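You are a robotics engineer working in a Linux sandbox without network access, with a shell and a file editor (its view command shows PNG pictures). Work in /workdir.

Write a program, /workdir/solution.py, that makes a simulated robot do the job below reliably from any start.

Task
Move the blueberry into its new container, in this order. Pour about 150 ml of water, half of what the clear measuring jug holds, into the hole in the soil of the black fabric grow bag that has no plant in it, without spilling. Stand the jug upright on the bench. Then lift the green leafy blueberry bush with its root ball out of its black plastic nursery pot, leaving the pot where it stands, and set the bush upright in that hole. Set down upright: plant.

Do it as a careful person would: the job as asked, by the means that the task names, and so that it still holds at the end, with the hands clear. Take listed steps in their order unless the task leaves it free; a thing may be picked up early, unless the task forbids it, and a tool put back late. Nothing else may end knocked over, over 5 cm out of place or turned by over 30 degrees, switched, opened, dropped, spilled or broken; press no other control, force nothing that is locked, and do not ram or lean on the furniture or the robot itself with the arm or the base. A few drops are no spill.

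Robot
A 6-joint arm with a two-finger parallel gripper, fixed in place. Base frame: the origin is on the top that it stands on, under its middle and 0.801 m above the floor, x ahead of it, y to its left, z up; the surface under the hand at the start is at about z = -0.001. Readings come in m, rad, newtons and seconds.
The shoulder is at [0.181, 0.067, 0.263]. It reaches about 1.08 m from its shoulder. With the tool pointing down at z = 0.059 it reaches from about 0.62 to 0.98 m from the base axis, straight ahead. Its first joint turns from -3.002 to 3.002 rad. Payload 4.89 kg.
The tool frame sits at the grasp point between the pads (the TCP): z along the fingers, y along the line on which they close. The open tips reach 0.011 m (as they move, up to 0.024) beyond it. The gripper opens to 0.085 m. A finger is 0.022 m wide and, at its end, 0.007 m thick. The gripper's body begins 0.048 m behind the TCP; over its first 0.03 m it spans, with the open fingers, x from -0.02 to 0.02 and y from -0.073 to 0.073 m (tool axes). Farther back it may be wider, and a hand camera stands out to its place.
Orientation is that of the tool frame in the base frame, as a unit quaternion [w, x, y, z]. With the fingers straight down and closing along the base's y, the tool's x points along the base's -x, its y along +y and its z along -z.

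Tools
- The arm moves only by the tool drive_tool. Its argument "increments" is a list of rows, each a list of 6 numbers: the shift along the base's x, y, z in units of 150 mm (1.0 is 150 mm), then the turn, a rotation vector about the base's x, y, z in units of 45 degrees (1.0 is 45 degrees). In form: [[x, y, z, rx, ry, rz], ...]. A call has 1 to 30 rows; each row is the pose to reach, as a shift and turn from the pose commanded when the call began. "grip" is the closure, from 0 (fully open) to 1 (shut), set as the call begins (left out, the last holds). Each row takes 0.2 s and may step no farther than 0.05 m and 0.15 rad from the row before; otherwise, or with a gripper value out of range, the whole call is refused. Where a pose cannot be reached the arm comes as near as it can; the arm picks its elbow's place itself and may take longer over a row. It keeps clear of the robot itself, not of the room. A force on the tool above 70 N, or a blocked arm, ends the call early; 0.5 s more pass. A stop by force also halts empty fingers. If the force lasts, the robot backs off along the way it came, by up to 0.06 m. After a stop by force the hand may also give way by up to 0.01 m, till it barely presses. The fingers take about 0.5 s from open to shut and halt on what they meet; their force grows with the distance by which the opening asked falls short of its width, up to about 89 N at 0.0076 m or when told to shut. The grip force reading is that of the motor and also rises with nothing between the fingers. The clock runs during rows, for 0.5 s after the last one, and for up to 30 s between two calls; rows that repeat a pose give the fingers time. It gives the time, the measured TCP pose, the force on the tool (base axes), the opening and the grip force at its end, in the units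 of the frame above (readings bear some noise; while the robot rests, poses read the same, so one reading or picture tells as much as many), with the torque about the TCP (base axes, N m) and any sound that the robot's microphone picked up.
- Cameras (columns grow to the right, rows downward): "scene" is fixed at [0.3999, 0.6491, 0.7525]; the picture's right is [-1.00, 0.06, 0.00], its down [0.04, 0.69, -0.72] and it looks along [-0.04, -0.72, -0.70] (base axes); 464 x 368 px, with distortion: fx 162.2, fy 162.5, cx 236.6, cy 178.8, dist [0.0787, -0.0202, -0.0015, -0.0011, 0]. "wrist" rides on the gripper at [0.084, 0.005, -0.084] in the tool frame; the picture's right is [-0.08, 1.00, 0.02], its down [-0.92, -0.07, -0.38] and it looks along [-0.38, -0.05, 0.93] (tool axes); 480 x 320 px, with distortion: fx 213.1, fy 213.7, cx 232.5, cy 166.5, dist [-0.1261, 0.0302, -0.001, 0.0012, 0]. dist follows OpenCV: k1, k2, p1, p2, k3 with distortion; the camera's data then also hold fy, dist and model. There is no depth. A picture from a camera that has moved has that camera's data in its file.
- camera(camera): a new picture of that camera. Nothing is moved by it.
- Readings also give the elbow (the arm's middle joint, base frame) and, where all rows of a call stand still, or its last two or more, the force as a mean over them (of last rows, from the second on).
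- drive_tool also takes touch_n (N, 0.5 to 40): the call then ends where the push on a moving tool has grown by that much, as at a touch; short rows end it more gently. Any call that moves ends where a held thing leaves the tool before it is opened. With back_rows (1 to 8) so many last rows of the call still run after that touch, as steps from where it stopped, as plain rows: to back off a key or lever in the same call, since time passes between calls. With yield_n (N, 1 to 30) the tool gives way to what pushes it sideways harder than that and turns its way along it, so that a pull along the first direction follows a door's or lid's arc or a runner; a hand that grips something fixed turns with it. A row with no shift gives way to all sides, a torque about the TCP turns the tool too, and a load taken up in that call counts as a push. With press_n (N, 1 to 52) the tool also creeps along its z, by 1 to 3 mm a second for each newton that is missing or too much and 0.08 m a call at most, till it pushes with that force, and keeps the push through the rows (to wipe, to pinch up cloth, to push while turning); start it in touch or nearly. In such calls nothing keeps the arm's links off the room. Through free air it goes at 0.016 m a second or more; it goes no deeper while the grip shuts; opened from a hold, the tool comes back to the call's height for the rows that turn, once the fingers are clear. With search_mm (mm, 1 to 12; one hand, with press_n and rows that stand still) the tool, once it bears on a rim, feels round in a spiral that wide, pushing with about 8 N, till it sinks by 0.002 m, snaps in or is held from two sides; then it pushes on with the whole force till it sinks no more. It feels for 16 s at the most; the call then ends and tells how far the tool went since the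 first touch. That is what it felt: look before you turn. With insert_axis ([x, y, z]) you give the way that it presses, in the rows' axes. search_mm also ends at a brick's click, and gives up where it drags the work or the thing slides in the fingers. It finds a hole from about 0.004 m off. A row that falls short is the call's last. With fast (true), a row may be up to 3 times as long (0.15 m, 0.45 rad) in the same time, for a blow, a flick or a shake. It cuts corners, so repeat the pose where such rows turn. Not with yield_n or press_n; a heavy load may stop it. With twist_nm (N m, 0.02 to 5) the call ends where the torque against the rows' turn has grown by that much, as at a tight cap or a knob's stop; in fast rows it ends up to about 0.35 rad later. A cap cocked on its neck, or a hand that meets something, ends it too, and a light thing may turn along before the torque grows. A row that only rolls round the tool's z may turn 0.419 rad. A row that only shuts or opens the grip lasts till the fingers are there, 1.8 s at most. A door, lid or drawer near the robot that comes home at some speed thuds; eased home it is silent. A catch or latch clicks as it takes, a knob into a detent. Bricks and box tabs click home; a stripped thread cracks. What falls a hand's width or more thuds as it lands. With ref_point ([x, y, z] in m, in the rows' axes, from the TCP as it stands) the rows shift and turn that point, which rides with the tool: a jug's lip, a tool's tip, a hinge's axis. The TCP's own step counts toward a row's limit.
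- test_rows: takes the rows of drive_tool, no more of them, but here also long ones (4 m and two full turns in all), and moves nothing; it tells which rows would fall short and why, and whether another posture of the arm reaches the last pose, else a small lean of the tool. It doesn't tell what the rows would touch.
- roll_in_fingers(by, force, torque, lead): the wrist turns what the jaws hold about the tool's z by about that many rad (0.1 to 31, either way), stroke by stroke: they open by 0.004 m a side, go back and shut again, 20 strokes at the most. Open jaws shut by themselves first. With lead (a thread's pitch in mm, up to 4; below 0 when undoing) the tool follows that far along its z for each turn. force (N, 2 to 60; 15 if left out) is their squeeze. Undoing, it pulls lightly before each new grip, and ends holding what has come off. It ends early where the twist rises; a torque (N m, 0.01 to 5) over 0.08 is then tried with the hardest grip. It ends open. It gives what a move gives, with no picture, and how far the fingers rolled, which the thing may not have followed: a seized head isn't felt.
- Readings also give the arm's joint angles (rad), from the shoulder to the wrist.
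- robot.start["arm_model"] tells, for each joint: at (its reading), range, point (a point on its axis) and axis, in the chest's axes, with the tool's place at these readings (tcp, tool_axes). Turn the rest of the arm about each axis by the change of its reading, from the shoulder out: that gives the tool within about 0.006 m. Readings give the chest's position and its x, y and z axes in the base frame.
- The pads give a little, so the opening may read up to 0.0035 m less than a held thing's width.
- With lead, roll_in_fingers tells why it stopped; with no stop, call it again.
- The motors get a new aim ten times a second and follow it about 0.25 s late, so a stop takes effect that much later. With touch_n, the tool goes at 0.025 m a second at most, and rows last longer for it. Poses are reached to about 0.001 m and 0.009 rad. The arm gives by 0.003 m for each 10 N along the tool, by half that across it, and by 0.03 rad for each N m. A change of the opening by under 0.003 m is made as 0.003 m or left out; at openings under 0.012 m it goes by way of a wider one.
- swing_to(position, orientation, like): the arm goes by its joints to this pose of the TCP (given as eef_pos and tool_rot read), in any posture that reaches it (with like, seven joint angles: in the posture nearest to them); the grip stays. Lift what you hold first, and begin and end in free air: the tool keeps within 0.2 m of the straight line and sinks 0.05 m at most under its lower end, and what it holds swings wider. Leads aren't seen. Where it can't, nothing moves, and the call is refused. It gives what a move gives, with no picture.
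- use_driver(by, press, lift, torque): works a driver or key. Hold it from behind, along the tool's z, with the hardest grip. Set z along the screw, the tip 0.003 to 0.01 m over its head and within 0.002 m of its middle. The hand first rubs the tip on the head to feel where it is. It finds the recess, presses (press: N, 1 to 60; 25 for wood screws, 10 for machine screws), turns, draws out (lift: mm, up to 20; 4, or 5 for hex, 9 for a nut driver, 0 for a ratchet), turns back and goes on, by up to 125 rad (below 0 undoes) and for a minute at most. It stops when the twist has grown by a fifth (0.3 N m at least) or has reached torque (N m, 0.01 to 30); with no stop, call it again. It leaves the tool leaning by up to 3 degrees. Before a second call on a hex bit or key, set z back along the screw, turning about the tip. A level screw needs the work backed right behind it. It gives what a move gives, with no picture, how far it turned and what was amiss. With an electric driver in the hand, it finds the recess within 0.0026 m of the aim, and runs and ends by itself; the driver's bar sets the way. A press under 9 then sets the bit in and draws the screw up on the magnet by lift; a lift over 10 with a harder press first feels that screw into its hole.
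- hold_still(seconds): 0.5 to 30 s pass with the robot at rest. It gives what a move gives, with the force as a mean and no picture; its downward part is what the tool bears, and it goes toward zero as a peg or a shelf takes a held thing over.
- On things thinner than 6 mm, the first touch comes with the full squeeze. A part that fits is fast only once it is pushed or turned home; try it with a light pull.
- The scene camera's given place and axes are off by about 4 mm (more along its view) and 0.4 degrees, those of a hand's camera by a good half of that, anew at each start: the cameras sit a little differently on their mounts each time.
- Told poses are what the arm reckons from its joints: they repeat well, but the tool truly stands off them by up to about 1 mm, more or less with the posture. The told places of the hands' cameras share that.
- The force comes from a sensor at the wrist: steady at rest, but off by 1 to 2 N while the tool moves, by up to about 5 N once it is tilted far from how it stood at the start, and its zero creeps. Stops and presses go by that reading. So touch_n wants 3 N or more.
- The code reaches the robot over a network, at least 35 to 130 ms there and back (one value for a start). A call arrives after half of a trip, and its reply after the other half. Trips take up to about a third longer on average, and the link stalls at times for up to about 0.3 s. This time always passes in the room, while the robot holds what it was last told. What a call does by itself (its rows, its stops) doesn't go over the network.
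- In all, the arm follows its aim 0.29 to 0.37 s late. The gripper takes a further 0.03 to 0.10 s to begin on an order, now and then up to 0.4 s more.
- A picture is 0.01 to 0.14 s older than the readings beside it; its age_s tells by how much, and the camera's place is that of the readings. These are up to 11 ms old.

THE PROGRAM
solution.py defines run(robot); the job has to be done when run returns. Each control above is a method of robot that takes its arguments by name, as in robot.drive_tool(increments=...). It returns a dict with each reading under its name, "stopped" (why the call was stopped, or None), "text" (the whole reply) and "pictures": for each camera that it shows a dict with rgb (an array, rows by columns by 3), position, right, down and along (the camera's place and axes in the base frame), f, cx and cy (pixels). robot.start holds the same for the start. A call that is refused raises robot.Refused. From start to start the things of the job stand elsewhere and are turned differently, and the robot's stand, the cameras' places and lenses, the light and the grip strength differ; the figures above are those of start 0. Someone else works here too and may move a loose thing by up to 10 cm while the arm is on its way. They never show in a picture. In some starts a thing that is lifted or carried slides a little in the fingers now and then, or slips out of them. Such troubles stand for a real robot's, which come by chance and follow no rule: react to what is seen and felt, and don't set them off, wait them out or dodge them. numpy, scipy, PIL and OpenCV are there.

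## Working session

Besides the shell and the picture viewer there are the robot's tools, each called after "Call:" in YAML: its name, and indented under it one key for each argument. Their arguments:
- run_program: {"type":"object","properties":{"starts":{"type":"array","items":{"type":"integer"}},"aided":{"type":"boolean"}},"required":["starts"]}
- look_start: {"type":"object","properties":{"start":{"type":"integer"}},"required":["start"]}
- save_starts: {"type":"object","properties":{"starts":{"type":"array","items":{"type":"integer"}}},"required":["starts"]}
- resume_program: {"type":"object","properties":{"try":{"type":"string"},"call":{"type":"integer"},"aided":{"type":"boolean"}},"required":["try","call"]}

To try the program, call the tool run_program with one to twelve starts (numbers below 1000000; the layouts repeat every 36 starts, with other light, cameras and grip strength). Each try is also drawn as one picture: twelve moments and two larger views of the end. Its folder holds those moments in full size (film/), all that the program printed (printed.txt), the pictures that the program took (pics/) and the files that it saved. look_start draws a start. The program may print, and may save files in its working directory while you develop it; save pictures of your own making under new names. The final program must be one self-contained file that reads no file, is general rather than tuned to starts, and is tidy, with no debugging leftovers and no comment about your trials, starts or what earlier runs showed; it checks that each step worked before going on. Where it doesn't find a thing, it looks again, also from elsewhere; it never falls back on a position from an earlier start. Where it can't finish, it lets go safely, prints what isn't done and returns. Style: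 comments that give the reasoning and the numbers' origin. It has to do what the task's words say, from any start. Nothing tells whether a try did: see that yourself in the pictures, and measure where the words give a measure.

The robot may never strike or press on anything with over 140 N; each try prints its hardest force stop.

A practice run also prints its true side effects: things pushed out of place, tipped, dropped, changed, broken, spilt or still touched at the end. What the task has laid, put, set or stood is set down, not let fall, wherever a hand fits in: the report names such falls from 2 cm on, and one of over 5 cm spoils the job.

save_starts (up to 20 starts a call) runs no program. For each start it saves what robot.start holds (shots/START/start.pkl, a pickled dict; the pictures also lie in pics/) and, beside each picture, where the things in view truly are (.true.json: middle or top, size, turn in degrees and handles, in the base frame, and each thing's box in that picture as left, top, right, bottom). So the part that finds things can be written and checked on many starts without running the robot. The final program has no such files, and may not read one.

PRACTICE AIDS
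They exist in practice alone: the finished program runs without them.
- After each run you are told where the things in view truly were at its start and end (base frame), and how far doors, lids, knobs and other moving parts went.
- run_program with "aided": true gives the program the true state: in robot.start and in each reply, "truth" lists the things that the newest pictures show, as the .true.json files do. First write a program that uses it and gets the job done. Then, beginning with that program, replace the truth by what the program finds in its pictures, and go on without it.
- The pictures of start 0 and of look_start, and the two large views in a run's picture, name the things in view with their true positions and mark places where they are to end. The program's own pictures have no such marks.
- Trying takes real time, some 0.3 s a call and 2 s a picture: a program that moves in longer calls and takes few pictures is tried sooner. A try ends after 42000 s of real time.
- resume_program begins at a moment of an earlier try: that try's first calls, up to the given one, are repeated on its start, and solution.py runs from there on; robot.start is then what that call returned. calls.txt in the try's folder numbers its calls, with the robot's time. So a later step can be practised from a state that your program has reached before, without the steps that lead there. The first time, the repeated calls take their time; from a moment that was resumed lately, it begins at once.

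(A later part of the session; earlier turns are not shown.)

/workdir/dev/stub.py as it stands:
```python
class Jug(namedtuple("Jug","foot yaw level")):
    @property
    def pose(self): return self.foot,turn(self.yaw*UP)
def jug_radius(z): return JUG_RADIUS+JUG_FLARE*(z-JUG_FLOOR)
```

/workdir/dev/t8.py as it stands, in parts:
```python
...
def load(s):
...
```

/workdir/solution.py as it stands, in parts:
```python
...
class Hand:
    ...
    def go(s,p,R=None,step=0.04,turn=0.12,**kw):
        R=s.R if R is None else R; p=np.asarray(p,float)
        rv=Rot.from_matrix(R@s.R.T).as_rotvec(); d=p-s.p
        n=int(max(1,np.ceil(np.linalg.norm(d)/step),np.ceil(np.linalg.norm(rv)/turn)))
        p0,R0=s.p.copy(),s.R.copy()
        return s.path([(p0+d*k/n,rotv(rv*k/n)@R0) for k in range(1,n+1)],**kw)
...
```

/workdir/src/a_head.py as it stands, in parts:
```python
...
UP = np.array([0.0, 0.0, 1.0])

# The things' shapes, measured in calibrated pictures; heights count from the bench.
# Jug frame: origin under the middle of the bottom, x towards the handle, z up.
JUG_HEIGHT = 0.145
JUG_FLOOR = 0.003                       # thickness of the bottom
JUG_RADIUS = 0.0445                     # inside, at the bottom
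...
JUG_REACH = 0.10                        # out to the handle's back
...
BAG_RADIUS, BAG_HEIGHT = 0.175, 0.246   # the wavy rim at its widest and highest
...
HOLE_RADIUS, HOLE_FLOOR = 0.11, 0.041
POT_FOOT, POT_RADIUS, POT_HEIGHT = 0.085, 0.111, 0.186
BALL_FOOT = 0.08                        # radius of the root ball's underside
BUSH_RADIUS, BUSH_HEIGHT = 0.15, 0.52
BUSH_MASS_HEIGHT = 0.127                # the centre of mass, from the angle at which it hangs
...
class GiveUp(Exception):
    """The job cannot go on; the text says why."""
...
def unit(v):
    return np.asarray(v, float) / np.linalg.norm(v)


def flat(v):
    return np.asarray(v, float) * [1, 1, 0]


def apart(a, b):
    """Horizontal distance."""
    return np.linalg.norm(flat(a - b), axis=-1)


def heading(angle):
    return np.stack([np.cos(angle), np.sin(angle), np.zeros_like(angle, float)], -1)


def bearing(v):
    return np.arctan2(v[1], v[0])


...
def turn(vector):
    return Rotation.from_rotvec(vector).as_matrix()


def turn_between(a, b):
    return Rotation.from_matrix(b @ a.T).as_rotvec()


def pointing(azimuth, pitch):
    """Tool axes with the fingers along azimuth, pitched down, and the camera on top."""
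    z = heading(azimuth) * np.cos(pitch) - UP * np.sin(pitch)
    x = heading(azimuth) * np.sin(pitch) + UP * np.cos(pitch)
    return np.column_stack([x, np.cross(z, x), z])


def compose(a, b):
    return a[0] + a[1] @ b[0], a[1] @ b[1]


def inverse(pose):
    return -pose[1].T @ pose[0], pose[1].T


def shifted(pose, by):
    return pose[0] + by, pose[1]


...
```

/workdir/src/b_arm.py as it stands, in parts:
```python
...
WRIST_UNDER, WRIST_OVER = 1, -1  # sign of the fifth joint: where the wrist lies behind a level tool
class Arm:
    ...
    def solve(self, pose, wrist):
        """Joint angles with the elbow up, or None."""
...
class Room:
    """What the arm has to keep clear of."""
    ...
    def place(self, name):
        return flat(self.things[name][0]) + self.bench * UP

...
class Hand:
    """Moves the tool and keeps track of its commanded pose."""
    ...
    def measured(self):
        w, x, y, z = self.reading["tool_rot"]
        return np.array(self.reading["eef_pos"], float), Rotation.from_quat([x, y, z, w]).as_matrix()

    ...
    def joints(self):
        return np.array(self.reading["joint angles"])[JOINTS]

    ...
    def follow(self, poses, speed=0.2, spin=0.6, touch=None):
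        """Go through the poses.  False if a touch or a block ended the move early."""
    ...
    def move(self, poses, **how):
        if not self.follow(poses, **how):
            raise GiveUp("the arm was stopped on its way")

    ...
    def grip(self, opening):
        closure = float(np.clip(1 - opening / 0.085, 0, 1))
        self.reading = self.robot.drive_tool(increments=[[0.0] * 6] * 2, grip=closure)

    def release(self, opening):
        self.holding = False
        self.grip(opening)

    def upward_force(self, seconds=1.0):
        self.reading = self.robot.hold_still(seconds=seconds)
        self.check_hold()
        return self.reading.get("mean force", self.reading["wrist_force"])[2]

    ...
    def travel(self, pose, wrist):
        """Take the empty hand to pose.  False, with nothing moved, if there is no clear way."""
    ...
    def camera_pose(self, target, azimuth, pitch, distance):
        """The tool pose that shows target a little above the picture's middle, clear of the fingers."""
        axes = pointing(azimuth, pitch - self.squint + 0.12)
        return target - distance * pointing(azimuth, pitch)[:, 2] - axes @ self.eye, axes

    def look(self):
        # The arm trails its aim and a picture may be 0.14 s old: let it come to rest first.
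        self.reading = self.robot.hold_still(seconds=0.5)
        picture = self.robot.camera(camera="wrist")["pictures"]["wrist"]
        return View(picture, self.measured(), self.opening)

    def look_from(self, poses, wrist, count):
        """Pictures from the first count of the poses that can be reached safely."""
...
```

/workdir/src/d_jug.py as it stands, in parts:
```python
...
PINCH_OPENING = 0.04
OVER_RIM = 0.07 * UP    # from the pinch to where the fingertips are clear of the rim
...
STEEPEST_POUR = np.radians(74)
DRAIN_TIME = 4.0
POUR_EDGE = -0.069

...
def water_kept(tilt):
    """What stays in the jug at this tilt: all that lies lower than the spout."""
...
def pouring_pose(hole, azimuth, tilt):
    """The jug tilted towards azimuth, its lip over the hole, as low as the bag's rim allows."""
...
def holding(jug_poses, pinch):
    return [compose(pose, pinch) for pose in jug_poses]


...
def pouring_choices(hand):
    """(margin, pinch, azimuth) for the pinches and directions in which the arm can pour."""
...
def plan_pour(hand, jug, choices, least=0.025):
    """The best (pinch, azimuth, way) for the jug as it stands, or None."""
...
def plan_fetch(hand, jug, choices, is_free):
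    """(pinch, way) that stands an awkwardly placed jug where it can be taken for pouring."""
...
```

```bash
cd /workdir && sed -i 's/^POUR_EDGE = -0.069/POUR_EDGE = -0.06/' src/d_jug.py && cat >> src/d_jug.py <<'E'
def take_jug(hand, jug, pinch):
    """Pinch the wall.  False, with the hand clear again, if the jug is not where it was seen."""
    at = compose(jug.pose, pinch)
    above = shifted(at, OVER_RIM)
    if not hand.travel(shifted(above, 0.02 * UP), WRIST_UNDER) and not hand.travel(above, WRIST_UNDER):
        raise GiveUp("no clear way to the jug")
    view = hand.look()
    if not jug_unmoved(view, jug):
        return False
    hand.grip(PINCH_OPENING)
    hand.move([above])
    if hand.follow([at], touch=4):
        hand.grip(0.0)
        hand.holding = 0.002 < hand.opening < 0.012     # the wall, and its curve across the pads
    if not hand.holding:
        leave_jug(hand)
    return hand.holding


def leave_jug(hand):
    hand.release(PINCH_OPENING)
    hand.move([shifted(hand.pose, OVER_RIM)], speed=0.08)


def stand_jug(hand, pinch):
    """Lower the jug until the bench bears it, however far it may have slid, and let go."""
    hanging = hand.upward_force()
    lowest = hand.room.bench + pinch[0][2] - 0.015
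    for _ in range(4):
        hand.follow([shifted(hand.pose, (lowest - hand.pose[0][2]) * UP)], speed=0.02, touch=5)
        if hand.upward_force() > hanging + 1.5:         # a half-full jug weighs 2.5 N or more
            break
    leave_jug(hand)


def pour(hand, jug, plan, tilt, accept_slide):
    """With the jug pinched: pour to this tilt and stand it back.  False if it wants a new grip."""
    pinch, azimuth, way = plan
    hover = compose(shifted(jug.pose, 0.05 * UP), pinch)
    hand.move([hover], speed=0.05)
    hand.move(holding(way[:1], pinch), speed=0.1)
    held = pinch_now(hand.look(), jug, pinch)
    secure = accept_slide or held[0][2] - pinch[0][2] < 0.012      # the pads are still all on the wall
    if secure:
        hole = hand.room.place("bag")
        tilts = [pouring_pose(hole, azimuth, t) for t in np.linspace(0, tilt, 17)]
        hand.move(holding(way, held))
        hand.move(holding(tilts[:13], held), spin=0.3)
        hand.move(holding(tilts[13:], held), spin=0.06)     # slowly while it runs, for a thin stream
        hand.upward_force(DRAIN_TIME)
        hand.move(holding(tilts[::-1], held), spin=0.3)
        hand.move(holding(way[::-1], held))
    hand.move([hover], speed=0.1)
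    stand_jug(hand, pinch)
    return secure


def water_hole(hand):
    choices = pouring_choices(hand)
    if not choices:
        raise GiveUp("the arm cannot tilt the jug over the hole")
    jug = find_jug(hand)
    full = water_volume(jug.level)
    keep = full - (150 + full / 2) / 2      # between "150 ml" and "half", where they differ
    tilt, regrips = brentq(lambda t: water_kept(t) - keep, 0.3, 1.55), 0
    for _ in range(10):
        plan, poured = plan_pour(hand, jug, choices), False
        try:
            if plan is None:
                pinch, way = plan_fetch(hand, jug, choices, free_bench(hand, jug))
                if take_jug(hand, jug, pinch):
                    hand.move(holding(way, pinch), speed=0.06)
                    stand_jug(hand, pinch)
            elif take_jug(hand, jug, plan[0]):
                poured = pour(hand, jug, plan, min(tilt, STEEPEST_POUR), regrips >= 2)
                regrips += not poured
        except Slipped:
            leave_jug(hand)
        hand.room.things["jug"] = (flat(compose(hand.pose, inverse(plan[0] if plan else pinch))[0]), JUG_REACH, JUG_HEIGHT)
        jug = find_jug(hand)
        surplus = water_volume(jug.level) - keep
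        if poured and surplus < 18:
            return full - water_volume(jug.level)
        if poured:
            aim = max(water_kept(tilt) - surplus, 10)
            tilt = brentq(lambda t: water_kept(t) - aim, 0.3, 1.55)
    raise GiveUp("the jug could not be held and poured")


E
cat > src/e_bush.py <<'E'
# ---------------------------------------------------------------- transplanting

CANE_OPENING = 0.02     # wider jaws close on the cane's leaves instead of parting them
CANE_PITCH = -0.12      # square to a cane that leans outwards
GENTLE = 48             # squeeze: twice what the bush's 22 N need, two thirds of what crushes it
STIFFNESS = 2300        # of arm and fingers together, up and down, with the tool level


def tipped(pose, foot, share):
    """The tool pose with the bush tipped over its far edge; at share 1 it would hang so.

    Held off its axis, the bush must swing until its weight is under the fingers.  Leading
    it there while it still stands keeps it from dragging the pot or scraping the hole."""
    offset = flat(foot - pose[0])
    angle = np.arctan2(np.linalg.norm(offset) - 0.005, pose[0][2] - foot[2] - BUSH_MASS_HEIGHT)
    edge = foot + BALL_FOOT * unit(offset)
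    rotation = turn(np.cross(UP, unit(offset)) * angle * share)
    return edge + rotation @ (pose[0] - edge), rotation @ pose[1]


def backed(pose, distance):
    return shifted(pose, -distance * pose[1][:, 2])


def lifting_way(room, grasp, planted):
    """Tool poses from the hanging bush in its pot to the hanging bush over the hole."""
    start = tipped(grasp, room.place("bush"), 1)
    end = tipped(planted, room.place("bag") + HOLE_FLOOR * UP, 1)
    spin, way = turn_between(start[1], end[1]), []
    # 45 mm to spare over pot and bag, as the cane may slide until a bend catches in the pads.
    over_pot, over_bag = POT_HEIGHT + 0.045, BAG_HEIGHT + 0.045
    for across, turned, lift in ((0, 0, 0.02), (0, 0, 0.1), (0, 0.35, over_pot),
                                 (0.2, 0.55, over_bag), (1, 1, over_bag)):
        way.append((start[0] + across * flat(end[0] - start[0]) + lift * UP, turn(spin * turned) @ start[1]))
    return way + [shifted(end, 0.05 * UP)]


def plan_planting(hand, grasp):
    """(margin, tool pose with the bush upright in the hole), for the bush's best turn there."""
    room, best = hand.room, (-1.0, None)
    on_bush = shifted(grasp, -room.place("bush"))
    for spin in np.radians(np.arange(-120, 121, 4)):
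        planted = compose((room.place("bag") + HOLE_FLOOR * UP, turn(spin * UP)), on_bush)
        margin = hand.margin([backed(planted, 0.075), planted], WRIST_OVER, ["bush"])
        if margin > max(best[0], 0):
            margin = min(margin, hand.margin(lifting_way(room, grasp, planted), WRIST_OVER, ["bush"]))
            best = max(best, (margin, planted), key=lambda b: b[0])
    return best


def plan_transplant(hand, canes):
    """(grasp, planted) for the first of the canes and approaches that the arm can manage."""
    for point, azimuth in canes:
        grasp = backed((point, pointing(azimuth, CANE_PITCH)), 0.005)   # shut pads reach past the TCP
        if hand.margin([backed(grasp, 0.14), grasp], WRIST_OVER, ["bush"]) > 0.02:
            margin, planted = plan_planting(hand, grasp)
            if margin > 0.005:
                return grasp, planted
    raise GiveUp("no cane of the bush can be reached")


def grip_gently(hand):
    """Close on the cane.  On thin things the squeeze comes out unevenly, so go by its reading."""
    for _ in range(10):
        hand.grip(0.0022)
        if hand.reading["gripper_force"] < 5:
            break
        if hand.reading["gripper_force"] > GENTLE:
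            hand.grip(0.0)
            hand.grip(max(hand.opening - 0.0015, 0.002))
        if 5 < hand.reading["gripper_force"] <= GENTLE:
            return hand.opening < 0.008         # a bunch of leaves would be thicker
        hand.grip(CANE_OPENING)
    return False


def leave_cane(hand):
    """Open, and back out along the fingers, feeling for twigs that catch on the hand."""
    hand.release(CANE_OPENING)
    start = hand.pose
    far = next((d for d in (0.2, 0.16, 0.13, 0.11, 0.09)
                if hand.margin([start, backed(start, d)], WRIST_OVER, ["bush"]) > 0), 0.075)
    for dodge in ([0, 0, 0], [0.008, 0, 0], [-0.008, 0, 0], [0, -0.007, 0], [0, 0.007, 0]):
        aside = start[1] @ dodge
        gone = (start[0] - hand.pose[0]) @ start[1][:, 2]
        hand.follow([shifted(backed(start, max(gone - 0.015, 0)), aside)], speed=0.03)
        if hand.follow([shifted(backed(start, far), aside)], touch=3.5):
            return
    hand.follow([backed(start, far)], speed=0.02)


def lift_bush(hand, grasp, planted):
    """Take the cane and carry the bush over the hole.  Its weight, or None if it was not gripped."""
    if not hand.travel(backed(grasp, 0.14), WRIST_OVER):
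        raise GiveUp("no clear way to the bush")
    hand.grip(CANE_OPENING)
    free = hand.upward_force()
    if not (hand.follow([grasp], touch=3.5) and grip_gently(hand)):     # 5 N would tip it over
        return None
    hand.holding = True
    pot, way = hand.room.place("bush"), lifting_way(hand.room, grasp, planted)
    hand.move([shifted(tipped(grasp, pot, s), 0.02 * s * UP) for s in (0.5, 1)], speed=0.03)
    hand.move(way[:3], speed=0.05, spin=0.15)
    weight = free - hand.upward_force(2.0)
    if weight < 5:
        return None
    hand.look(); hand.robot.camera(camera="scene")  # DEV
    hand.move(way[3:5], speed=0.07, spin=0.15)
    hand.upward_force(2.0)      # lets the swing die down before the ball enters the hole
    hand.move([shifted(way[5], 0.11 * UP)], speed=0.06)
    return weight


def set_bush(hand, planted, weight):
    """Lower the hanging bush until the hole's floor takes it, then stand it up and unload it."""
    floor = hand.room.place("bag") + HOLE_FLOOR * UP
    landing = tipped(planted, floor, 1)
    free = hand.upward_force(2.0) + weight
    for _ in range(8):
        hand.follow([shifted(landing, -0.03 * UP)], touch=0.3 * weight)
        if hand.pose[0][2] < landing[0][2] + 0.04 and free - hand.upward_force() < 0.8 * weight:
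            break
    else:
        raise GiveUp("the root ball does not reach the bottom of the hole")
    planted = shifted(planted, (hand.pose[0][2] - landing[0][2]) * UP)
    for share in (0.75, 0.5, 0.25, 0.0, 0.0):
        hand.move([tipped(planted, floor, share)], speed=0.03)
        borne = free - hand.upward_force(0.5)
        planted = shifted(planted, np.clip((0.6 * weight * share - borne) / STIFFNESS, -0.006, 0.006) * UP)
    hand.move([planted], speed=0.03)


def transplant(hand):
    room = hand.room
    for attempt in range(5):
        find_pot(hand)
        grasp, planted = plan_transplant(hand, find_canes(hand, attempt))
        try:
            weight = lift_bush(hand, grasp, planted)
            if weight:
                set_bush(hand, planted, weight)
                break
        except Slipped:
            pass
        leave_cane(hand)
    else:
        raise GiveUp("the bush could not be held")
    leave_cane(hand)
    room.things["pot"] = (room.place("bush"), POT_RADIUS, POT_HEIGHT)
    room.things["bush"] = (room.place("bag"), BUSH_RADIUS, BUSH_HEIGHT + HOLE_FLOOR)
    # So near the base the hand cannot back away any farther: turn the whole arm aside.
    root = hand.arm.root
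    side = np.sign(np.cross(room.place("bag") - root, hand.pose[0] - root)[2]) or 1.0
    hand.move([compose((root, turn(side * angle * UP)), shifted(hand.pose, -root))
               for angle in np.linspace(0.1, 0.8, 8)], speed=0.08)


E
cat > dev/aided.py <<'E'
import pickle
LOG=open('log.txt','w'); TR={}; DATA=[]; TAG=['']
def log(*a): print(*a,file=LOG,flush=True)
def upd(r):
    for x in (r.get('truth') or []): TR[x['name']]=x
class View:
    def __init__(s,pic,pose,opening):
        DATA.append(dict(tag=TAG[0],pic={k:v for k,v in pic.items()},pose=pose,opening=opening,truth=dict(TR)))
class Spy:
    def __init__(s,r): s.r=r; s.start=r.start; s.Refused=r.Refused; upd(r.start)
    def __getattr__(s,n):
        def f(**k):
            r=getattr(s.r,n)(**k); upd(r)
            if n!='camera':
                ex=[l[:110] for l in r['text'].split('\n') if ':' not in l or 'reach' in l or 'sound' in l]
                log('  ',n[:5],r['clock'],r['eef_pos'],r.get('mean force',r['wrist_force']),r['finger_gap'],r['gripper_force'],{a:round(b,3) for a,b in k.items() if a in('grip','touch_n')},
                  *[(TR[t]['centre'],TR[t]['yaw'],TR[t]['tilt']) for t in [('blueberry plant' if TAG[0][:3] in('pot','can','bus','end') else 'measuring jug')]],(r['stopped'] or '')[:60],ex or '')
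            return r
        return f
def true_jug():
    j=TR['measuring jug']; a=np.radians(j['yaw']); return Jug(np.array([*j['centre'][:2],j['foot_top_z'][0]])-0.0105*heading(a),a,LEVEL[0])
def true_pot():
    pl=TR['blueberry plant']; B=turn(UP*np.radians(pl['yaw']+178)); return np.array(pl['centre'])+B@[0.011,0.018,-0.261],B
LEVEL=[0.047]
def water_volume(level):
    a,b=JUG_RADIUS,jug_radius(level); return 1e6*np.pi*(level-JUG_FLOOR)*(a*a+a*b+b*b)/3
def find_jug(hand):
    TAG[0]='jug' if LEVEL[0]>0.04 else 'jug2'; c=true_jug().foot; az=bearing(c-hand.arm.root); t=c+0.09*UP+np.random.normal(0,0.006,3)
    hand.grip(0.085)
    hand.look_from([hand.camera_pose(t,az+a,1.5,0.27) for a in (0,0.4,-0.4)],1,1)
    hand.look_from([hand.camera_pose(t,az+a,p,0.26) for a,p in ((1.2,0.95),(0.9,1.05),(0.6,1.1),(0.3,1.0),(0,0.9))],1,1)
    hand.look_from([hand.camera_pose(t,az+a,p,0.26) for a,p in ((-1.2,1.0),(-0.9,1.0),(-0.6,1.0))],1,1)
    jug=true_jug(); hand.room.things['jug']=(jug.foot,JUG_REACH,JUG_HEIGHT); TAG[0]='above'; return jug
def jug_unmoved(view,jug): TAG[0]='held'; return apart(true_jug().foot,jug.foot)<0.006
def pinch_now(view,jug,pinch): LEVEL[0]=0.025; return pinch
def free_bench(hand,jug): return lambda s:min(apart(s,hand.room.place('bag')),apart(s,hand.room.place('bush')))>0.33
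def find_pot(hand):
    TAG[0]='bag'; c=hand.room.place('bag'); az=bearing(c-hand.arm.root)
    if hand.wrist==1: hand.look_from([hand.camera_pose(c+0.15*UP,az,1.55,0.42)],1,1)
    TAG[0]='pot'; c,B=true_pot(); az=bearing(c-hand.arm.root); hand.room.things['bush']=(c,BUSH_RADIUS,BUSH_HEIGHT)
    for A in ((-0.9,-0.8,-0.7,-0.6),(-0.35,-0.25),(0.15,0.05)):
        hand.look_from([hand.camera_pose(c+0.13*UP,az+a,0.62,0.48) for a in A],-1,1)
def find_canes(hand,attempt):
    TAG[0]='cane'; c,B=true_pot(); az=bearing(c-hand.arm.root)
    hand.look_from([hand.camera_pose(c+0.41*UP,az+a,0.17,0.27) for a in (0.3,0.15,0,-0.2,-0.4,-0.6)],-1,6)
    c,B=true_pot(); g=c+B@[-0.047,0.013,0.403]; TAG[0]='bush'
    return [(g,bearing(c-g)+a) for a in np.radians([0,-4,-8,-12,-16])]
def run(robot):
    robot=Spy(robot); room=Room(); hand=Hand(robot,room); TAG[0]='start'
    for k in ('scene','wrist'): View(robot.start['pictures'][k],hand.pose if k=='wrist' else None,0.085)
    rnd=np.random.default_rng(int(robot.start['eef_pos'][0]*1e4)); dt=np.radians(rnd.integers(-4,3))
    global pour
    p0=pour
    def pour(hand,jug,plan,tilt,a): log('POUR',np.degrees(tilt+dt),np.degrees(bearing(plan[0][0]))); return p0(hand,jug,plan,tilt+dt,a)
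    try:
        hand.move([(np.array([*hand.pose[0][:2],0.6]),hand.pose[1])]); TAG[0]='survey'
        for a in (-0.6,0.15):
            hand.move([(flat(hand.arm.root)+0.52*heading(a)+0.62*UP,pointing(a,np.pi/2)@turn(np.pi*UP))]); hand.look()
        jug=true_jug(); room.bench=jug.foot[2]; pot=true_pot()[0]; hole=np.array(TR['open grow bag']['centre'])
        room.things={'bag':(hole,BAG_RADIUS,BAG_HEIGHT),'bush':(pot,BUSH_RADIUS,BUSH_HEIGHT),'jug':(jug.foot,JUG_REACH,JUG_HEIGHT)}
        n=np.cross(UP,unit(flat(pot-hole))); room.back=(hole-0.16*n,n)
        water_hole(hand); transplant(hand)
        TAG[0]='end'; hand.grip(0.085); a=bearing(hole-hand.arm.root)
        hand.look_from([hand.camera_pose((hole+pot)/2+0.1*UP,a+b,0.7,0.65) for b in (-1.2,-1.0,-0.8,-0.6)],-1,1); View(robot.camera(camera='scene')['pictures']['scene'],None,0)
        log('END',TR['blueberry plant'],TR.get('black nursery pot'),pot)
    except GiveUp as e: print('GIVEUP',e)
    finally: pickle.dump(DATA,open('data.pkl','wb'))
E
cat src/a_head.py src/b_arm.py dev/stub.py src/d_jug.py src/e_bush.py dev/aided.py > solution.py
cat > dev/fake.py <<'E'
# kinematic stand-in for the robot: checks the planning offline
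import pickle,json,sys,numpy as np,os,time
from scipy.spatial.transform import Rotation
src=open('/workdir/solution.py').read(); os.makedirs('/tmp/fk',exist_ok=True); os.chdir('/tmp/fk')
for s in map(int,sys.argv[1:]):
    G={}; exec(src,G)
    d=pickle.load(open(f'/workdir/shots/{s}/start.pkl','rb')); T={}
    for c in ('scene','wrist'):
        for t in json.load(open(f'/workdir/shots/{s}/pics/000_{c}.true.json'))['things']: T[t['name']]=t
    d['truth']=list(T.values()); arm=G['Arm'](d)
    class F:
        Refused=RuntimeError; start=d; gap=0.085; clock=0; w=1; fz=0; n=0
        p=np.array(d['eef_pos']); R=Rotation.from_quat(np.roll(d['tool_rot'],-1)).as_matrix(); q=np.array(d['joint angles'])[[0,1,3,4,5,6]]
        def rep(s): return dict(stopped=None,text='a:b',clock=round(s.clock,1),eef_pos=s.p.round(4).tolist(),tool_rot=np.roll(Rotation.from_matrix(s.R).as_quat(),1),wrist_force=[0,0,s.fz],finger_gap=s.gap,gripper_force=30*(s.gap<0.005),pictures=d['pictures'],**{'joint angles':np.insert(s.q,2,0)})
        def drive_tool(s,increments,grip=None,touch_n=None):
            if grip is not None: s.gap=max(0.085*(1-grip),0.004); s.fz=-22*(s.gap<0.005)
            if touch_n: s.fz=0
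            p0,R0=s.p,s.R
            for r in np.array(increments):
                p=p0+0.15*r[:3]; R=G['turn'](r[3:]*np.pi/4)@R0
                assert np.linalg.norm(p-s.p)<0.05 and np.linalg.norm(G['turn_between'](s.R,R))<0.15
                q=arm.solve((p,R),s.w)
                if q is None or abs(q-s.q).max()>0.8: print('  bad row',G['TAG'],p.round(2),s.q.round(2))
                s.p,s.R=p,R; s.q=s.q if q is None else q; s.clock+=0.2
            s.clock+=0.6; return s.rep()
        def swing_to(s,position,orientation,like):
            s.p=np.array(position); s.R=Rotation.from_quat(np.roll(orientation,-1)).as_matrix(); s.q=np.delete(like,2); s.w=np.sign(s.q[4]); return s.rep()
        def hold_still(s,seconds): s.clock+=seconds; return s.rep()
        def camera(s,camera): return s.rep()
    f=F(); t=time.time(); G['run'](f)
    from collections import Counter
    print(s,round(f.clock),'%.1f'%(time.time()-t),' '.join('%s%d'%kv for kv in Counter(x['tag'] for x in G['DATA']).items()))
E
python3 dev/fake.py $(seq 0 35) 2>&1 | cut -c1-150 | head -70
```

```text
GIVEUP no clear way to the bush
0 120 1.1 start2 survey2 jug1 above1 held1 jug23 bag1 pot1
GIVEUP no clear way to the bush
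1 123 1.1 start2 survey2 jug1 above1 held1 jug22 bag1 pot1
GIVEUP no clear way to the bush
2 129 1.1 start2 survey2 jug2 above1 held1 jug22 bag1 pot1
GIVEUP the jug could not be held and poured
3 518 2.2 start2 survey2 jug22 above10
GIVEUP no clear way to the bush
4 136 1.1 start2 survey2 jug3 above1 held1 jug23 bag1 pot1
5 155 1.0 start2 survey2 jug2 above1 held1 jug22 bag1 bush1 end1
GIVEUP no clear way to the bush
6 140 1.1 start2 survey2 jug3 above1 held1 jug23 bag1 pot1
GIVEUP no clear way to the bush
7 134 1.1 start2 survey2 jug3 above1 held1 jug23 bag1 pot1
GIVEUP the jug could not be held and poured
8 241 2.8 start2 survey2 jug3 above10
9 186 1.2 start2 survey2 jug2 above1 held1 jug22 bag1 bush1 end1
10 162 1.1 start2 survey2 jug1 above1 held1 jug22 bag1 bush1 end1
GIVEUP no clear way to the bush
11 143 1.1 start2 survey2 jug3 above1 held1 jug23 bag1 pot1
12 182 1.1 start2 survey2 jug3 above1 held1 jug23 bag1 bush1 end1
GIVEUP no clear way to the bush
13 121 1.1 start2 survey2 jug3 above1 held1 jug21 bag1 pot1
GIVEUP no clear way to the bush
14 132 1.1 start2 survey2 jug2 above1 held1 jug22 bag1 pot1
15 170 1.1 start2 survey2 jug2 above1 held1 jug23 bag1 bush1 end1
GIVEUP no clear way to the bush
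16 125 1.1 start2 survey2 jug2 above1 held1 jug23 bag1 pot1
GIVEUP no clear way to the bush
17 131 1.1 start2 survey2 jug2 above1 held1 jug22 bag1 pot1
GIVEUP no clear way to the bush
18 134 1.1 start2 survey2 jug3 above1 held1 jug23 bag1 pot1
GIVEUP no clear way to the bush
19 126 1.1 start2 survey2 jug2 above1 held1 jug22 bag1 pot1
GIVEUP no clear way to the bush
20 137 1.1 start2 survey2 jug2 above1 held1 jug23 bag1 pot1
GIVEUP no clear way to the bush
21 136 1.2 start2 survey2 jug3 above1 held1 jug23 bag1 pot1
GIVEUP no clear way to the bush
22 137 1.1 start2 survey2 jug2 above1 held1 jug22 bag1 pot1
23 173 1.1 start2 survey2 jug2 above1 held1 jug23 bag1 bush1 end1
GIVEUP no clear way to the bush
24 130 1.1 start2 survey2 jug2 above1 held1 jug22 bag1 pot1
25 188 1.1 start2 survey2 jug3 above1 held1 jug23 bag1 bush1 end1
GIVEUP no clear way to the bush
26 115 1.0 start2 survey2 jug3 above1 held1 jug22 pot1
GIVEUP no clear way to the bush
27 125 1.0 start2 survey2 jug2 above1 held1 jug23 bag1 pot1
28 176 1.1 start2 survey2 jug2 above1 held1 jug22 bag1 bush1 end1
GIVEUP no clear way to the bush
29 128 1.1 start2 survey2 jug2 above1 held1 jug22 bag1 pot1
GIVEUP no clear way to the bush
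30 138 1.1 start2 survey2 jug3 above1 held1 jug23 bag1 pot1
GIVEUP no clear way to the bush
31 117 1.1 start2 survey2 jug1 above1 held1 jug22 bag1 pot1
GIVEUP no clear way to the bush
32 123 1.1 start2 survey2 jug1 above1 held1 jug22 bag1 pot1
33 177 1.1 start2 survey2 jug2 above1 held1 jug22 bag1 bush1 end1
GIVEUP the jug could not be held and poured
34 560 2.8 start2 survey2 jug32 above10
GIVEUP no clear way to the bush
35 134 1.1 start2 survey2 jug3 above1 held1 jug23 bag1 pot1
```

```bash
cd /workdir && ls . src dev && cat src/a_head.py src/b_arm.py
```

```text
.:
dev
pics
runs
shots
solution.py
src
start0

dev:
a.png
aided.py
b.png
base.py
ex1.py
ex10.py
ex11.py
ex12.py
ex13.py
ex2.py
ex3.py
ex4.py
ex5.py
ex6.py
ex7.py
ex8.py
ex9.py
fake.py
kin.py
lst.py
lst2.py
m_scene0.png
m_scene1.png
m_scene2.png
m_wrist0.png
m_wrist1.png
m_wrist2.png
mont.py
pio.py
plan.py
stub.py
t1.py
t2.py
t3.py
t4.py
t5.py
t6.py
t7.py
t8.py
tile.py

src:
a_head.py
b_arm.py
d_jug.py
e_bush.py
"""Water the planting hole from the jug, then move the blueberry from its pot into the hole.

The jug is wider than the gripper and its smooth handle swivels between flat pads, so it
is pinched by its wall.  The amount poured is set by the tilt and checked on the water level.
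The root ball is wider than the gripper too, and leaves hide the crown, so the bush is
lifted by a bare cane near its middle.

Units are metres, radians, newtons and millilitres.  A pose is (position, rotation matrix)
in the base frame.
"""
from collections import namedtuple

import cv2
import numpy as np
from scipy import ndimage
from scipy.optimize import brentq
from scipy.spatial.transform import Rotation

UP = np.array([0.0, 0.0, 1.0])

# The things' shapes, measured in calibrated pictures; heights count from the bench.
# Jug frame: origin under the middle of the bottom, x towards the handle, z up.
JUG_HEIGHT = 0.145
JUG_FLOOR = 0.003                       # thickness of the bottom
JUG_RADIUS = 0.0445                     # inside, at the bottom
JUG_FLARE = 0.09                        # the radius grows by this much per unit of height
JUG_REACH = 0.10                        # out to the handle's back
JUG_LIP = np.array([-0.076, 0.0, 0.143])
BAG_RADIUS, BAG_HEIGHT = 0.175, 0.246   # the wavy rim at its widest and highest
SOIL_RADIUS, SOIL_HEIGHT = 0.152, 0.154
HOLE_RADIUS, HOLE_FLOOR = 0.11, 0.041
POT_FOOT, POT_RADIUS, POT_HEIGHT = 0.085, 0.111, 0.186
BALL_FOOT = 0.08                        # radius of the root ball's underside
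BUSH_RADIUS, BUSH_HEIGHT = 0.15, 0.52
BUSH_MASS_HEIGHT = 0.127                # the centre of mass, from the angle at which it hangs
LOW_CLUTTER, TALL_CLUTTER = 0.09, 0.36  # hand tools and small pots; bottles and sacks


class GiveUp(Exception):
    """The job cannot go on; the text says why."""


class Slipped(Exception):
    """What the fingers held is no longer between them."""


# ---------------------------------------------------------------- geometry

def unit(v):
    return np.asarray(v, float) / np.linalg.norm(v)


def flat(v):
    return np.asarray(v, float) * [1, 1, 0]


def apart(a, b):
    """Horizontal distance."""
    return np.linalg.norm(flat(a - b), axis=-1)


def heading(angle):
    return np.stack([np.cos(angle), np.sin(angle), np.zeros_like(angle, float)], -1)


def bearing(v):
    return np.arctan2(v[1], v[0])


def wrap(angle):
    return (angle + np.pi) % (2 * np.pi) - np.pi


def turn(vector):
    return Rotation.from_rotvec(vector).as_matrix()


def turn_between(a, b):
    return Rotation.from_matrix(b @ a.T).as_rotvec()


def pointing(azimuth, pitch):
    """Tool axes with the fingers along azimuth, pitched down, and the camera on top."""
    z = heading(azimuth) * np.cos(pitch) - UP * np.sin(pitch)
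    x = heading(azimuth) * np.sin(pitch) + UP * np.cos(pitch)
    return np.column_stack([x, np.cross(z, x), z])


def compose(a, b):
    return a[0] + a[1] @ b[0], a[1] @ b[1]


def inverse(pose):
    return -pose[1].T @ pose[0], pose[1].T


def shifted(pose, by):
    return pose[0] + by, pose[1]


def subdivide(poses, step=0.03, swing=0.12):
    """The same way with no step longer than step and no turn wider than swing."""
    out = [poses[0]]
    for a, b in zip(poses, poses[1:]):
        shift, spin = b[0] - a[0], turn_between(a[1], b[1])
        n = int(np.ceil(max(np.linalg.norm(shift) / step, np.linalg.norm(spin) / swing, 1)))
        out += [(a[0] + shift * k / n, turn(spin * k / n) @ a[1]) for k in range(1, n + 1)]
    return out


# ---------------------------------------------------------------- the arm and the room

JOINTS = [0, 1, 3, 4, 5, 6]     # the third of the seven readings is a dummy
WRIST_UNDER, WRIST_OVER = 1, -1  # sign of the fifth joint: where the wrist lies behind a level tool


class Arm:
    """Closed-form kinematics: three parallel middle joints and an offset wrist."""

    def __init__(self, start):
        model = start["arm_model"]
        point, axis = np.array(model["point"])[JOINTS], np.array(model["axis"])[JOINTS]
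        self.low, self.high = np.array(model["range"])[JOINTS].T
        self.root = point[0] + start["chest position"]
        self.upper = np.linalg.norm(np.cross(point[2] - point[1], axis[1]))
        self.fore = np.linalg.norm(np.cross(point[3] - point[2], axis[1]))
        self.side = (point[4] - point[0]) @ axis[1]
        self.wrist = abs((point[5] - point[4]) @ axis[4])
        self.tool = (np.array(model["tcp"]) - point[4]) @ axis[5]

    def chain(self, q):
        """The tool's pose, and the arm's left, elbow, forearm end and wrist centre."""
        out, left = heading(q[0]), heading(q[0] + np.pi / 2)

        def along(angle):
            return out * np.sin(angle) + UP * np.cos(angle)

        elbow = self.root + self.upper * along(q[1])
        end = elbow + self.fore * along(q[1] + q[2])
        bend = q[1] + q[2] - q[3]
        fifth = along(bend + np.pi / 2)
        centre = end + self.side * left + self.wrist * fifth
        z = left * np.cos(q[4]) - along(bend) * np.sin(q[4])
        x = -fifth * np.cos(q[5]) - np.cross(z, fifth) * np.sin(q[5])
        pose = centre + self.tool * z, np.column_stack([x, np.cross(z, x), z])
        return pose, (left, elbow, end, centre)

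    def solve(self, pose, wrist):
        """Joint angles with the elbow up, or None."""
        x, _, z = pose[1].T
        centre = pose[0] - self.tool * z - self.root
        radius = np.hypot(*centre[:2])
        if radius < self.side + 0.01:
            return None
        first = bearing(centre) - np.arcsin(self.side / radius)
        out, left = heading(first), heading(first + np.pi / 2)
        bend = np.arctan2(-wrist * (z @ out), -wrist * z[2])
        fifth = out * np.cos(bend) - UP * np.sin(bend)
        end = centre - self.wrist * fifth
        a, b = self.upper, self.fore
        cosine = ((end @ out) ** 2 + end[2] ** 2 - a * a - b * b) / (2 * a * b)
        if abs(cosine) > 1:
            return None
        third = np.arccos(cosine)
        second = np.arctan2(end @ out, end[2]) - np.arctan2(b * np.sin(third), a + b * cosine)
        fourth = (second + third - bend - self.low[3]) % (2 * np.pi) + self.low[3]
        q = np.array([first, second, third, fourth, wrist * np.arccos(np.clip(z @ left, -1, 1)),
                      np.arctan2(-x @ np.cross(z, fifth), -x @ fifth)])
        return q if np.all((q > self.low) & (q < self.high)) else None

    def balls(self, q):
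        """Spheres (x, y, z, radius) round the upper arm, and round all beyond the elbow."""
        (tcp, axes), (left, elbow, end, centre) = self.chain(q)
        z = axes[:, 2]

        def row(a, b, radius, n):
            return np.column_stack([np.linspace(a, b, n), np.full(n, radius)])

        offset = self.side * left
        return row(self.root + offset, elbow + offset, 0.06, 8), np.vstack([
            row(elbow, end, 0.045, 8), row(end + offset, centre, 0.045, 3),
            row(centre - 0.02 * z, tcp - 0.07 * z, 0.045, 6), row(tcp, tcp, 0.025, 1),
            row(tcp + axes @ [0.084, 0, -0.09], tcp + axes @ [-0.05, 0, -0.12], 0.035, 2)])

    def ease(self, q):
        """How far (0.2 m per radian) from joint ends, a straight elbow and a locked wrist.

        Beyond 2.6 rad on the fifth joint the hand folds back against the forearm."""
        return 0.2 * min((q - self.low).min() + 0.1, (self.high - q).min() + 0.1,
                         q[2] - 0.1, abs(q[4]) - 0.15, 2.6 - abs(q[4]))


class Room:
    """What the arm has to keep clear of."""

    def __init__(self):
        self.bench = 0.0        # the robot stands on the bench; refined once the jug is seen
        self.things = {}        # name: (foot, radius, height) of an upright cylinder
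        self.back = None        # (point, normal) of the line behind which tall things may stand

    def place(self, name):
        return flat(self.things[name][0]) + self.bench * UP

    def gap(self, balls, ignore=()):
        centre, radius = balls[:, :3], balls[:, 3]
        height = centre[:, 2] - self.bench
        gaps = [height - LOW_CLUTTER + 0.05 * (radius < 0.03)]   # the fingers may go lower
        if self.back is not None:
            gaps.append(np.maximum((centre - self.back[0]) @ self.back[1], height - TALL_CLUTTER))
        for name, (foot, size, top) in self.things.items():
            if name not in ignore:
                beside, above = apart(centre, foot) - size, height - top
                gaps.append(np.where((beside > 0) & (above > 0), np.hypot(beside, above),
                                     np.maximum(beside, above)))
        return (np.min(gaps, 0) - radius).min()


class Hand:
    """Moves the tool and keeps track of its commanded pose."""

    def __init__(self, robot, room):
        self.robot, self.room, self.arm = robot, room, Arm(robot.start)
        self.reading = robot.start
        self.pose = self.measured()
        self.holding = False
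        camera = robot.start["pictures"]["wrist"]
        self.eye = self.pose[1].T @ (camera["position"] - self.pose[0])
        self.squint = np.arcsin(-self.pose[1][:, 0] @ camera["along"])

    def measured(self):
        w, x, y, z = self.reading["tool_rot"]
        return np.array(self.reading["eef_pos"], float), Rotation.from_quat([x, y, z, w]).as_matrix()

    @property
    def joints(self):
        return np.array(self.reading["joint angles"])[JOINTS]

    @property
    def wrist(self):
        return WRIST_UNDER if self.joints[4] > 0 else WRIST_OVER

    @property
    def opening(self):
        return self.reading["finger_gap"]

    def joint_margin(self, q, ignore=()):
        upper, rest = self.arm.balls(q)
        between = np.linalg.norm(upper[:, None, :3] - rest[None, 10:, :3], axis=2)
        return min(self.room.gap(rest, ignore), (between - rest[10:, 3]).min() - 0.06)

    def margin(self, poses, wrist, ignore=()):
        """The least room to spare along a way; below zero if it cannot be followed."""
        least, before = 1.0, None
        for pose in subdivide(poses, 0.04, 0.2):
            q = self.arm.solve(pose, wrist)
            if q is None or (before is not None and np.abs(q - before).max() > 1.0):
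                return -1.0
            least, before = min(least, self.arm.ease(q), self.joint_margin(q, ignore)), q
            if least < 0:
                break
        return least

    def follow(self, poses, speed=0.2, spin=0.6, touch=None):
        """Go through the poses.  False if a touch or a block ended the move early."""
        options = {} if touch is None else {"touch_n": float(touch)}
        todo, stops = list(poses), 0
        while todo:
            todo = subdivide([self.pose] + todo, 0.2 * speed, 0.2 * spin)[1:]     # 0.2 s a row
            part = todo[:20]        # twenty rows turn by less than half a turn
            rows = [[*((p - self.pose[0]) / 0.15), *(turn_between(self.pose[1], r) / (np.pi / 4))]
                    for p, r in part]
            self.reading = self.robot.drive_tool(increments=np.array(rows).tolist(), **options)
            stopped, now = self.reading["stopped"], self.measured()
            short = np.linalg.norm(now[0] - part[-1][0]) > 0.03
            astray = stopped or short or "out of reach" in self.reading["text"]
            self.pose = now if astray else part[-1]
            self.check_hold()
            if not stopped and not short:
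                todo = todo[len(part):]
            elif stopped and "left the tool" in stopped and stops < 6:
                # Also told when leaves brush off the fingers or the load merely shifts.
                stops += 1
                off = [np.linalg.norm(p - now[0]) + 0.1 * np.linalg.norm(r - now[1]) for p, r in part]
                todo = todo[int(np.argmin(off)):]
            else:
                return False
        return True

    def move(self, poses, **how):
        if not self.follow(poses, **how):
            raise GiveUp("the arm was stopped on its way")

    def check_hold(self):
        if self.holding and self.opening < 0.001:       # wall and canes are 3 mm or more
            self.holding = False
            raise Slipped

    def grip(self, opening):
        closure = float(np.clip(1 - opening / 0.085, 0, 1))
        self.reading = self.robot.drive_tool(increments=[[0.0] * 6] * 2, grip=closure)

    def release(self, opening):
        self.holding = False
        self.grip(opening)

    def upward_force(self, seconds=1.0):
        self.reading = self.robot.hold_still(seconds=seconds)
        self.check_hold()
        return self.reading.get("mean force", self.reading["wrist_force"])[2]

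    def route(self, goal):
        """Joint angles to pass on the way to goal: none, or some with the arm drawn up."""
        def leg(a, b):
            return np.linspace(a, b, int(np.abs(b - a).max() / 0.1) + 2)

        def raised(q, share):
            return q + share * np.array([0, -q[1], 1.15 - q[2], 1.15 - q[1] - q[2], 0, 0])

        here = self.joints
        wanted = min(0.04, self.joint_margin(here), self.joint_margin(goal)) - 0.01
        for share in (0.0, 0.3, 0.6, 1.0):
            stops = [here, raised(here, share), raised(goal, share), goal]
            stops = np.clip(stops, self.arm.low, self.arm.high)
            legs = [leg(a, b) for a, b in zip(stops, stops[1:])]
            if all(self.joint_margin(q) > wanted for q in np.vstack(legs)):
                return legs
        return None

    def travel(self, pose, wrist):
        """Take the empty hand to pose.  False, with nothing moved, if there is no clear way."""
        goal = self.arm.solve(pose, wrist)
        legs = None if goal is None else self.route(goal)
        if legs is None:
            return False
        rise, cross, sink = ([self.arm.chain(q)[0] for q in leg[1:]] for leg in legs)
        if wrist != self.wrist:     # only a swing by the joints turns the wrist over
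            self.move(rise)
            x, y, z, w = Rotation.from_matrix(cross[-1][1]).as_quat().tolist()
            try:
                self.reading = self.robot.swing_to(
                    position=cross[-1][0].tolist(), orientation=[w, x, y, z],
                    like=np.insert(legs[1][-1], 2, 0.0).tolist())
            except self.robot.Refused:
                return False
            self.pose, rise, cross = self.measured(), [], []
        self.move(rise + cross + sink[:-1] + [pose], speed=0.24, spin=0.72)
        return True

    def camera_pose(self, target, azimuth, pitch, distance):
        """The tool pose that shows target a little above the picture's middle, clear of the fingers."""
        axes = pointing(azimuth, pitch - self.squint + 0.12)
        return target - distance * pointing(azimuth, pitch)[:, 2] - axes @ self.eye, axes

    def look(self):
        # The arm trails its aim and a picture may be 0.14 s old: let it come to rest first.
        self.reading = self.robot.hold_still(seconds=0.5)
        picture = self.robot.camera(camera="wrist")["pictures"]["wrist"]
        return View(picture, self.measured(), self.opening)

    def look_from(self, poses, wrist, count):
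        """Pictures from the first count of the poses that can be reached safely."""
        views = []
        for pose in poses:
            if len(views) < count and self.margin([pose], wrist) > 0.025 and self.travel(pose, wrist):
                views.append(self.look())
        return views
```

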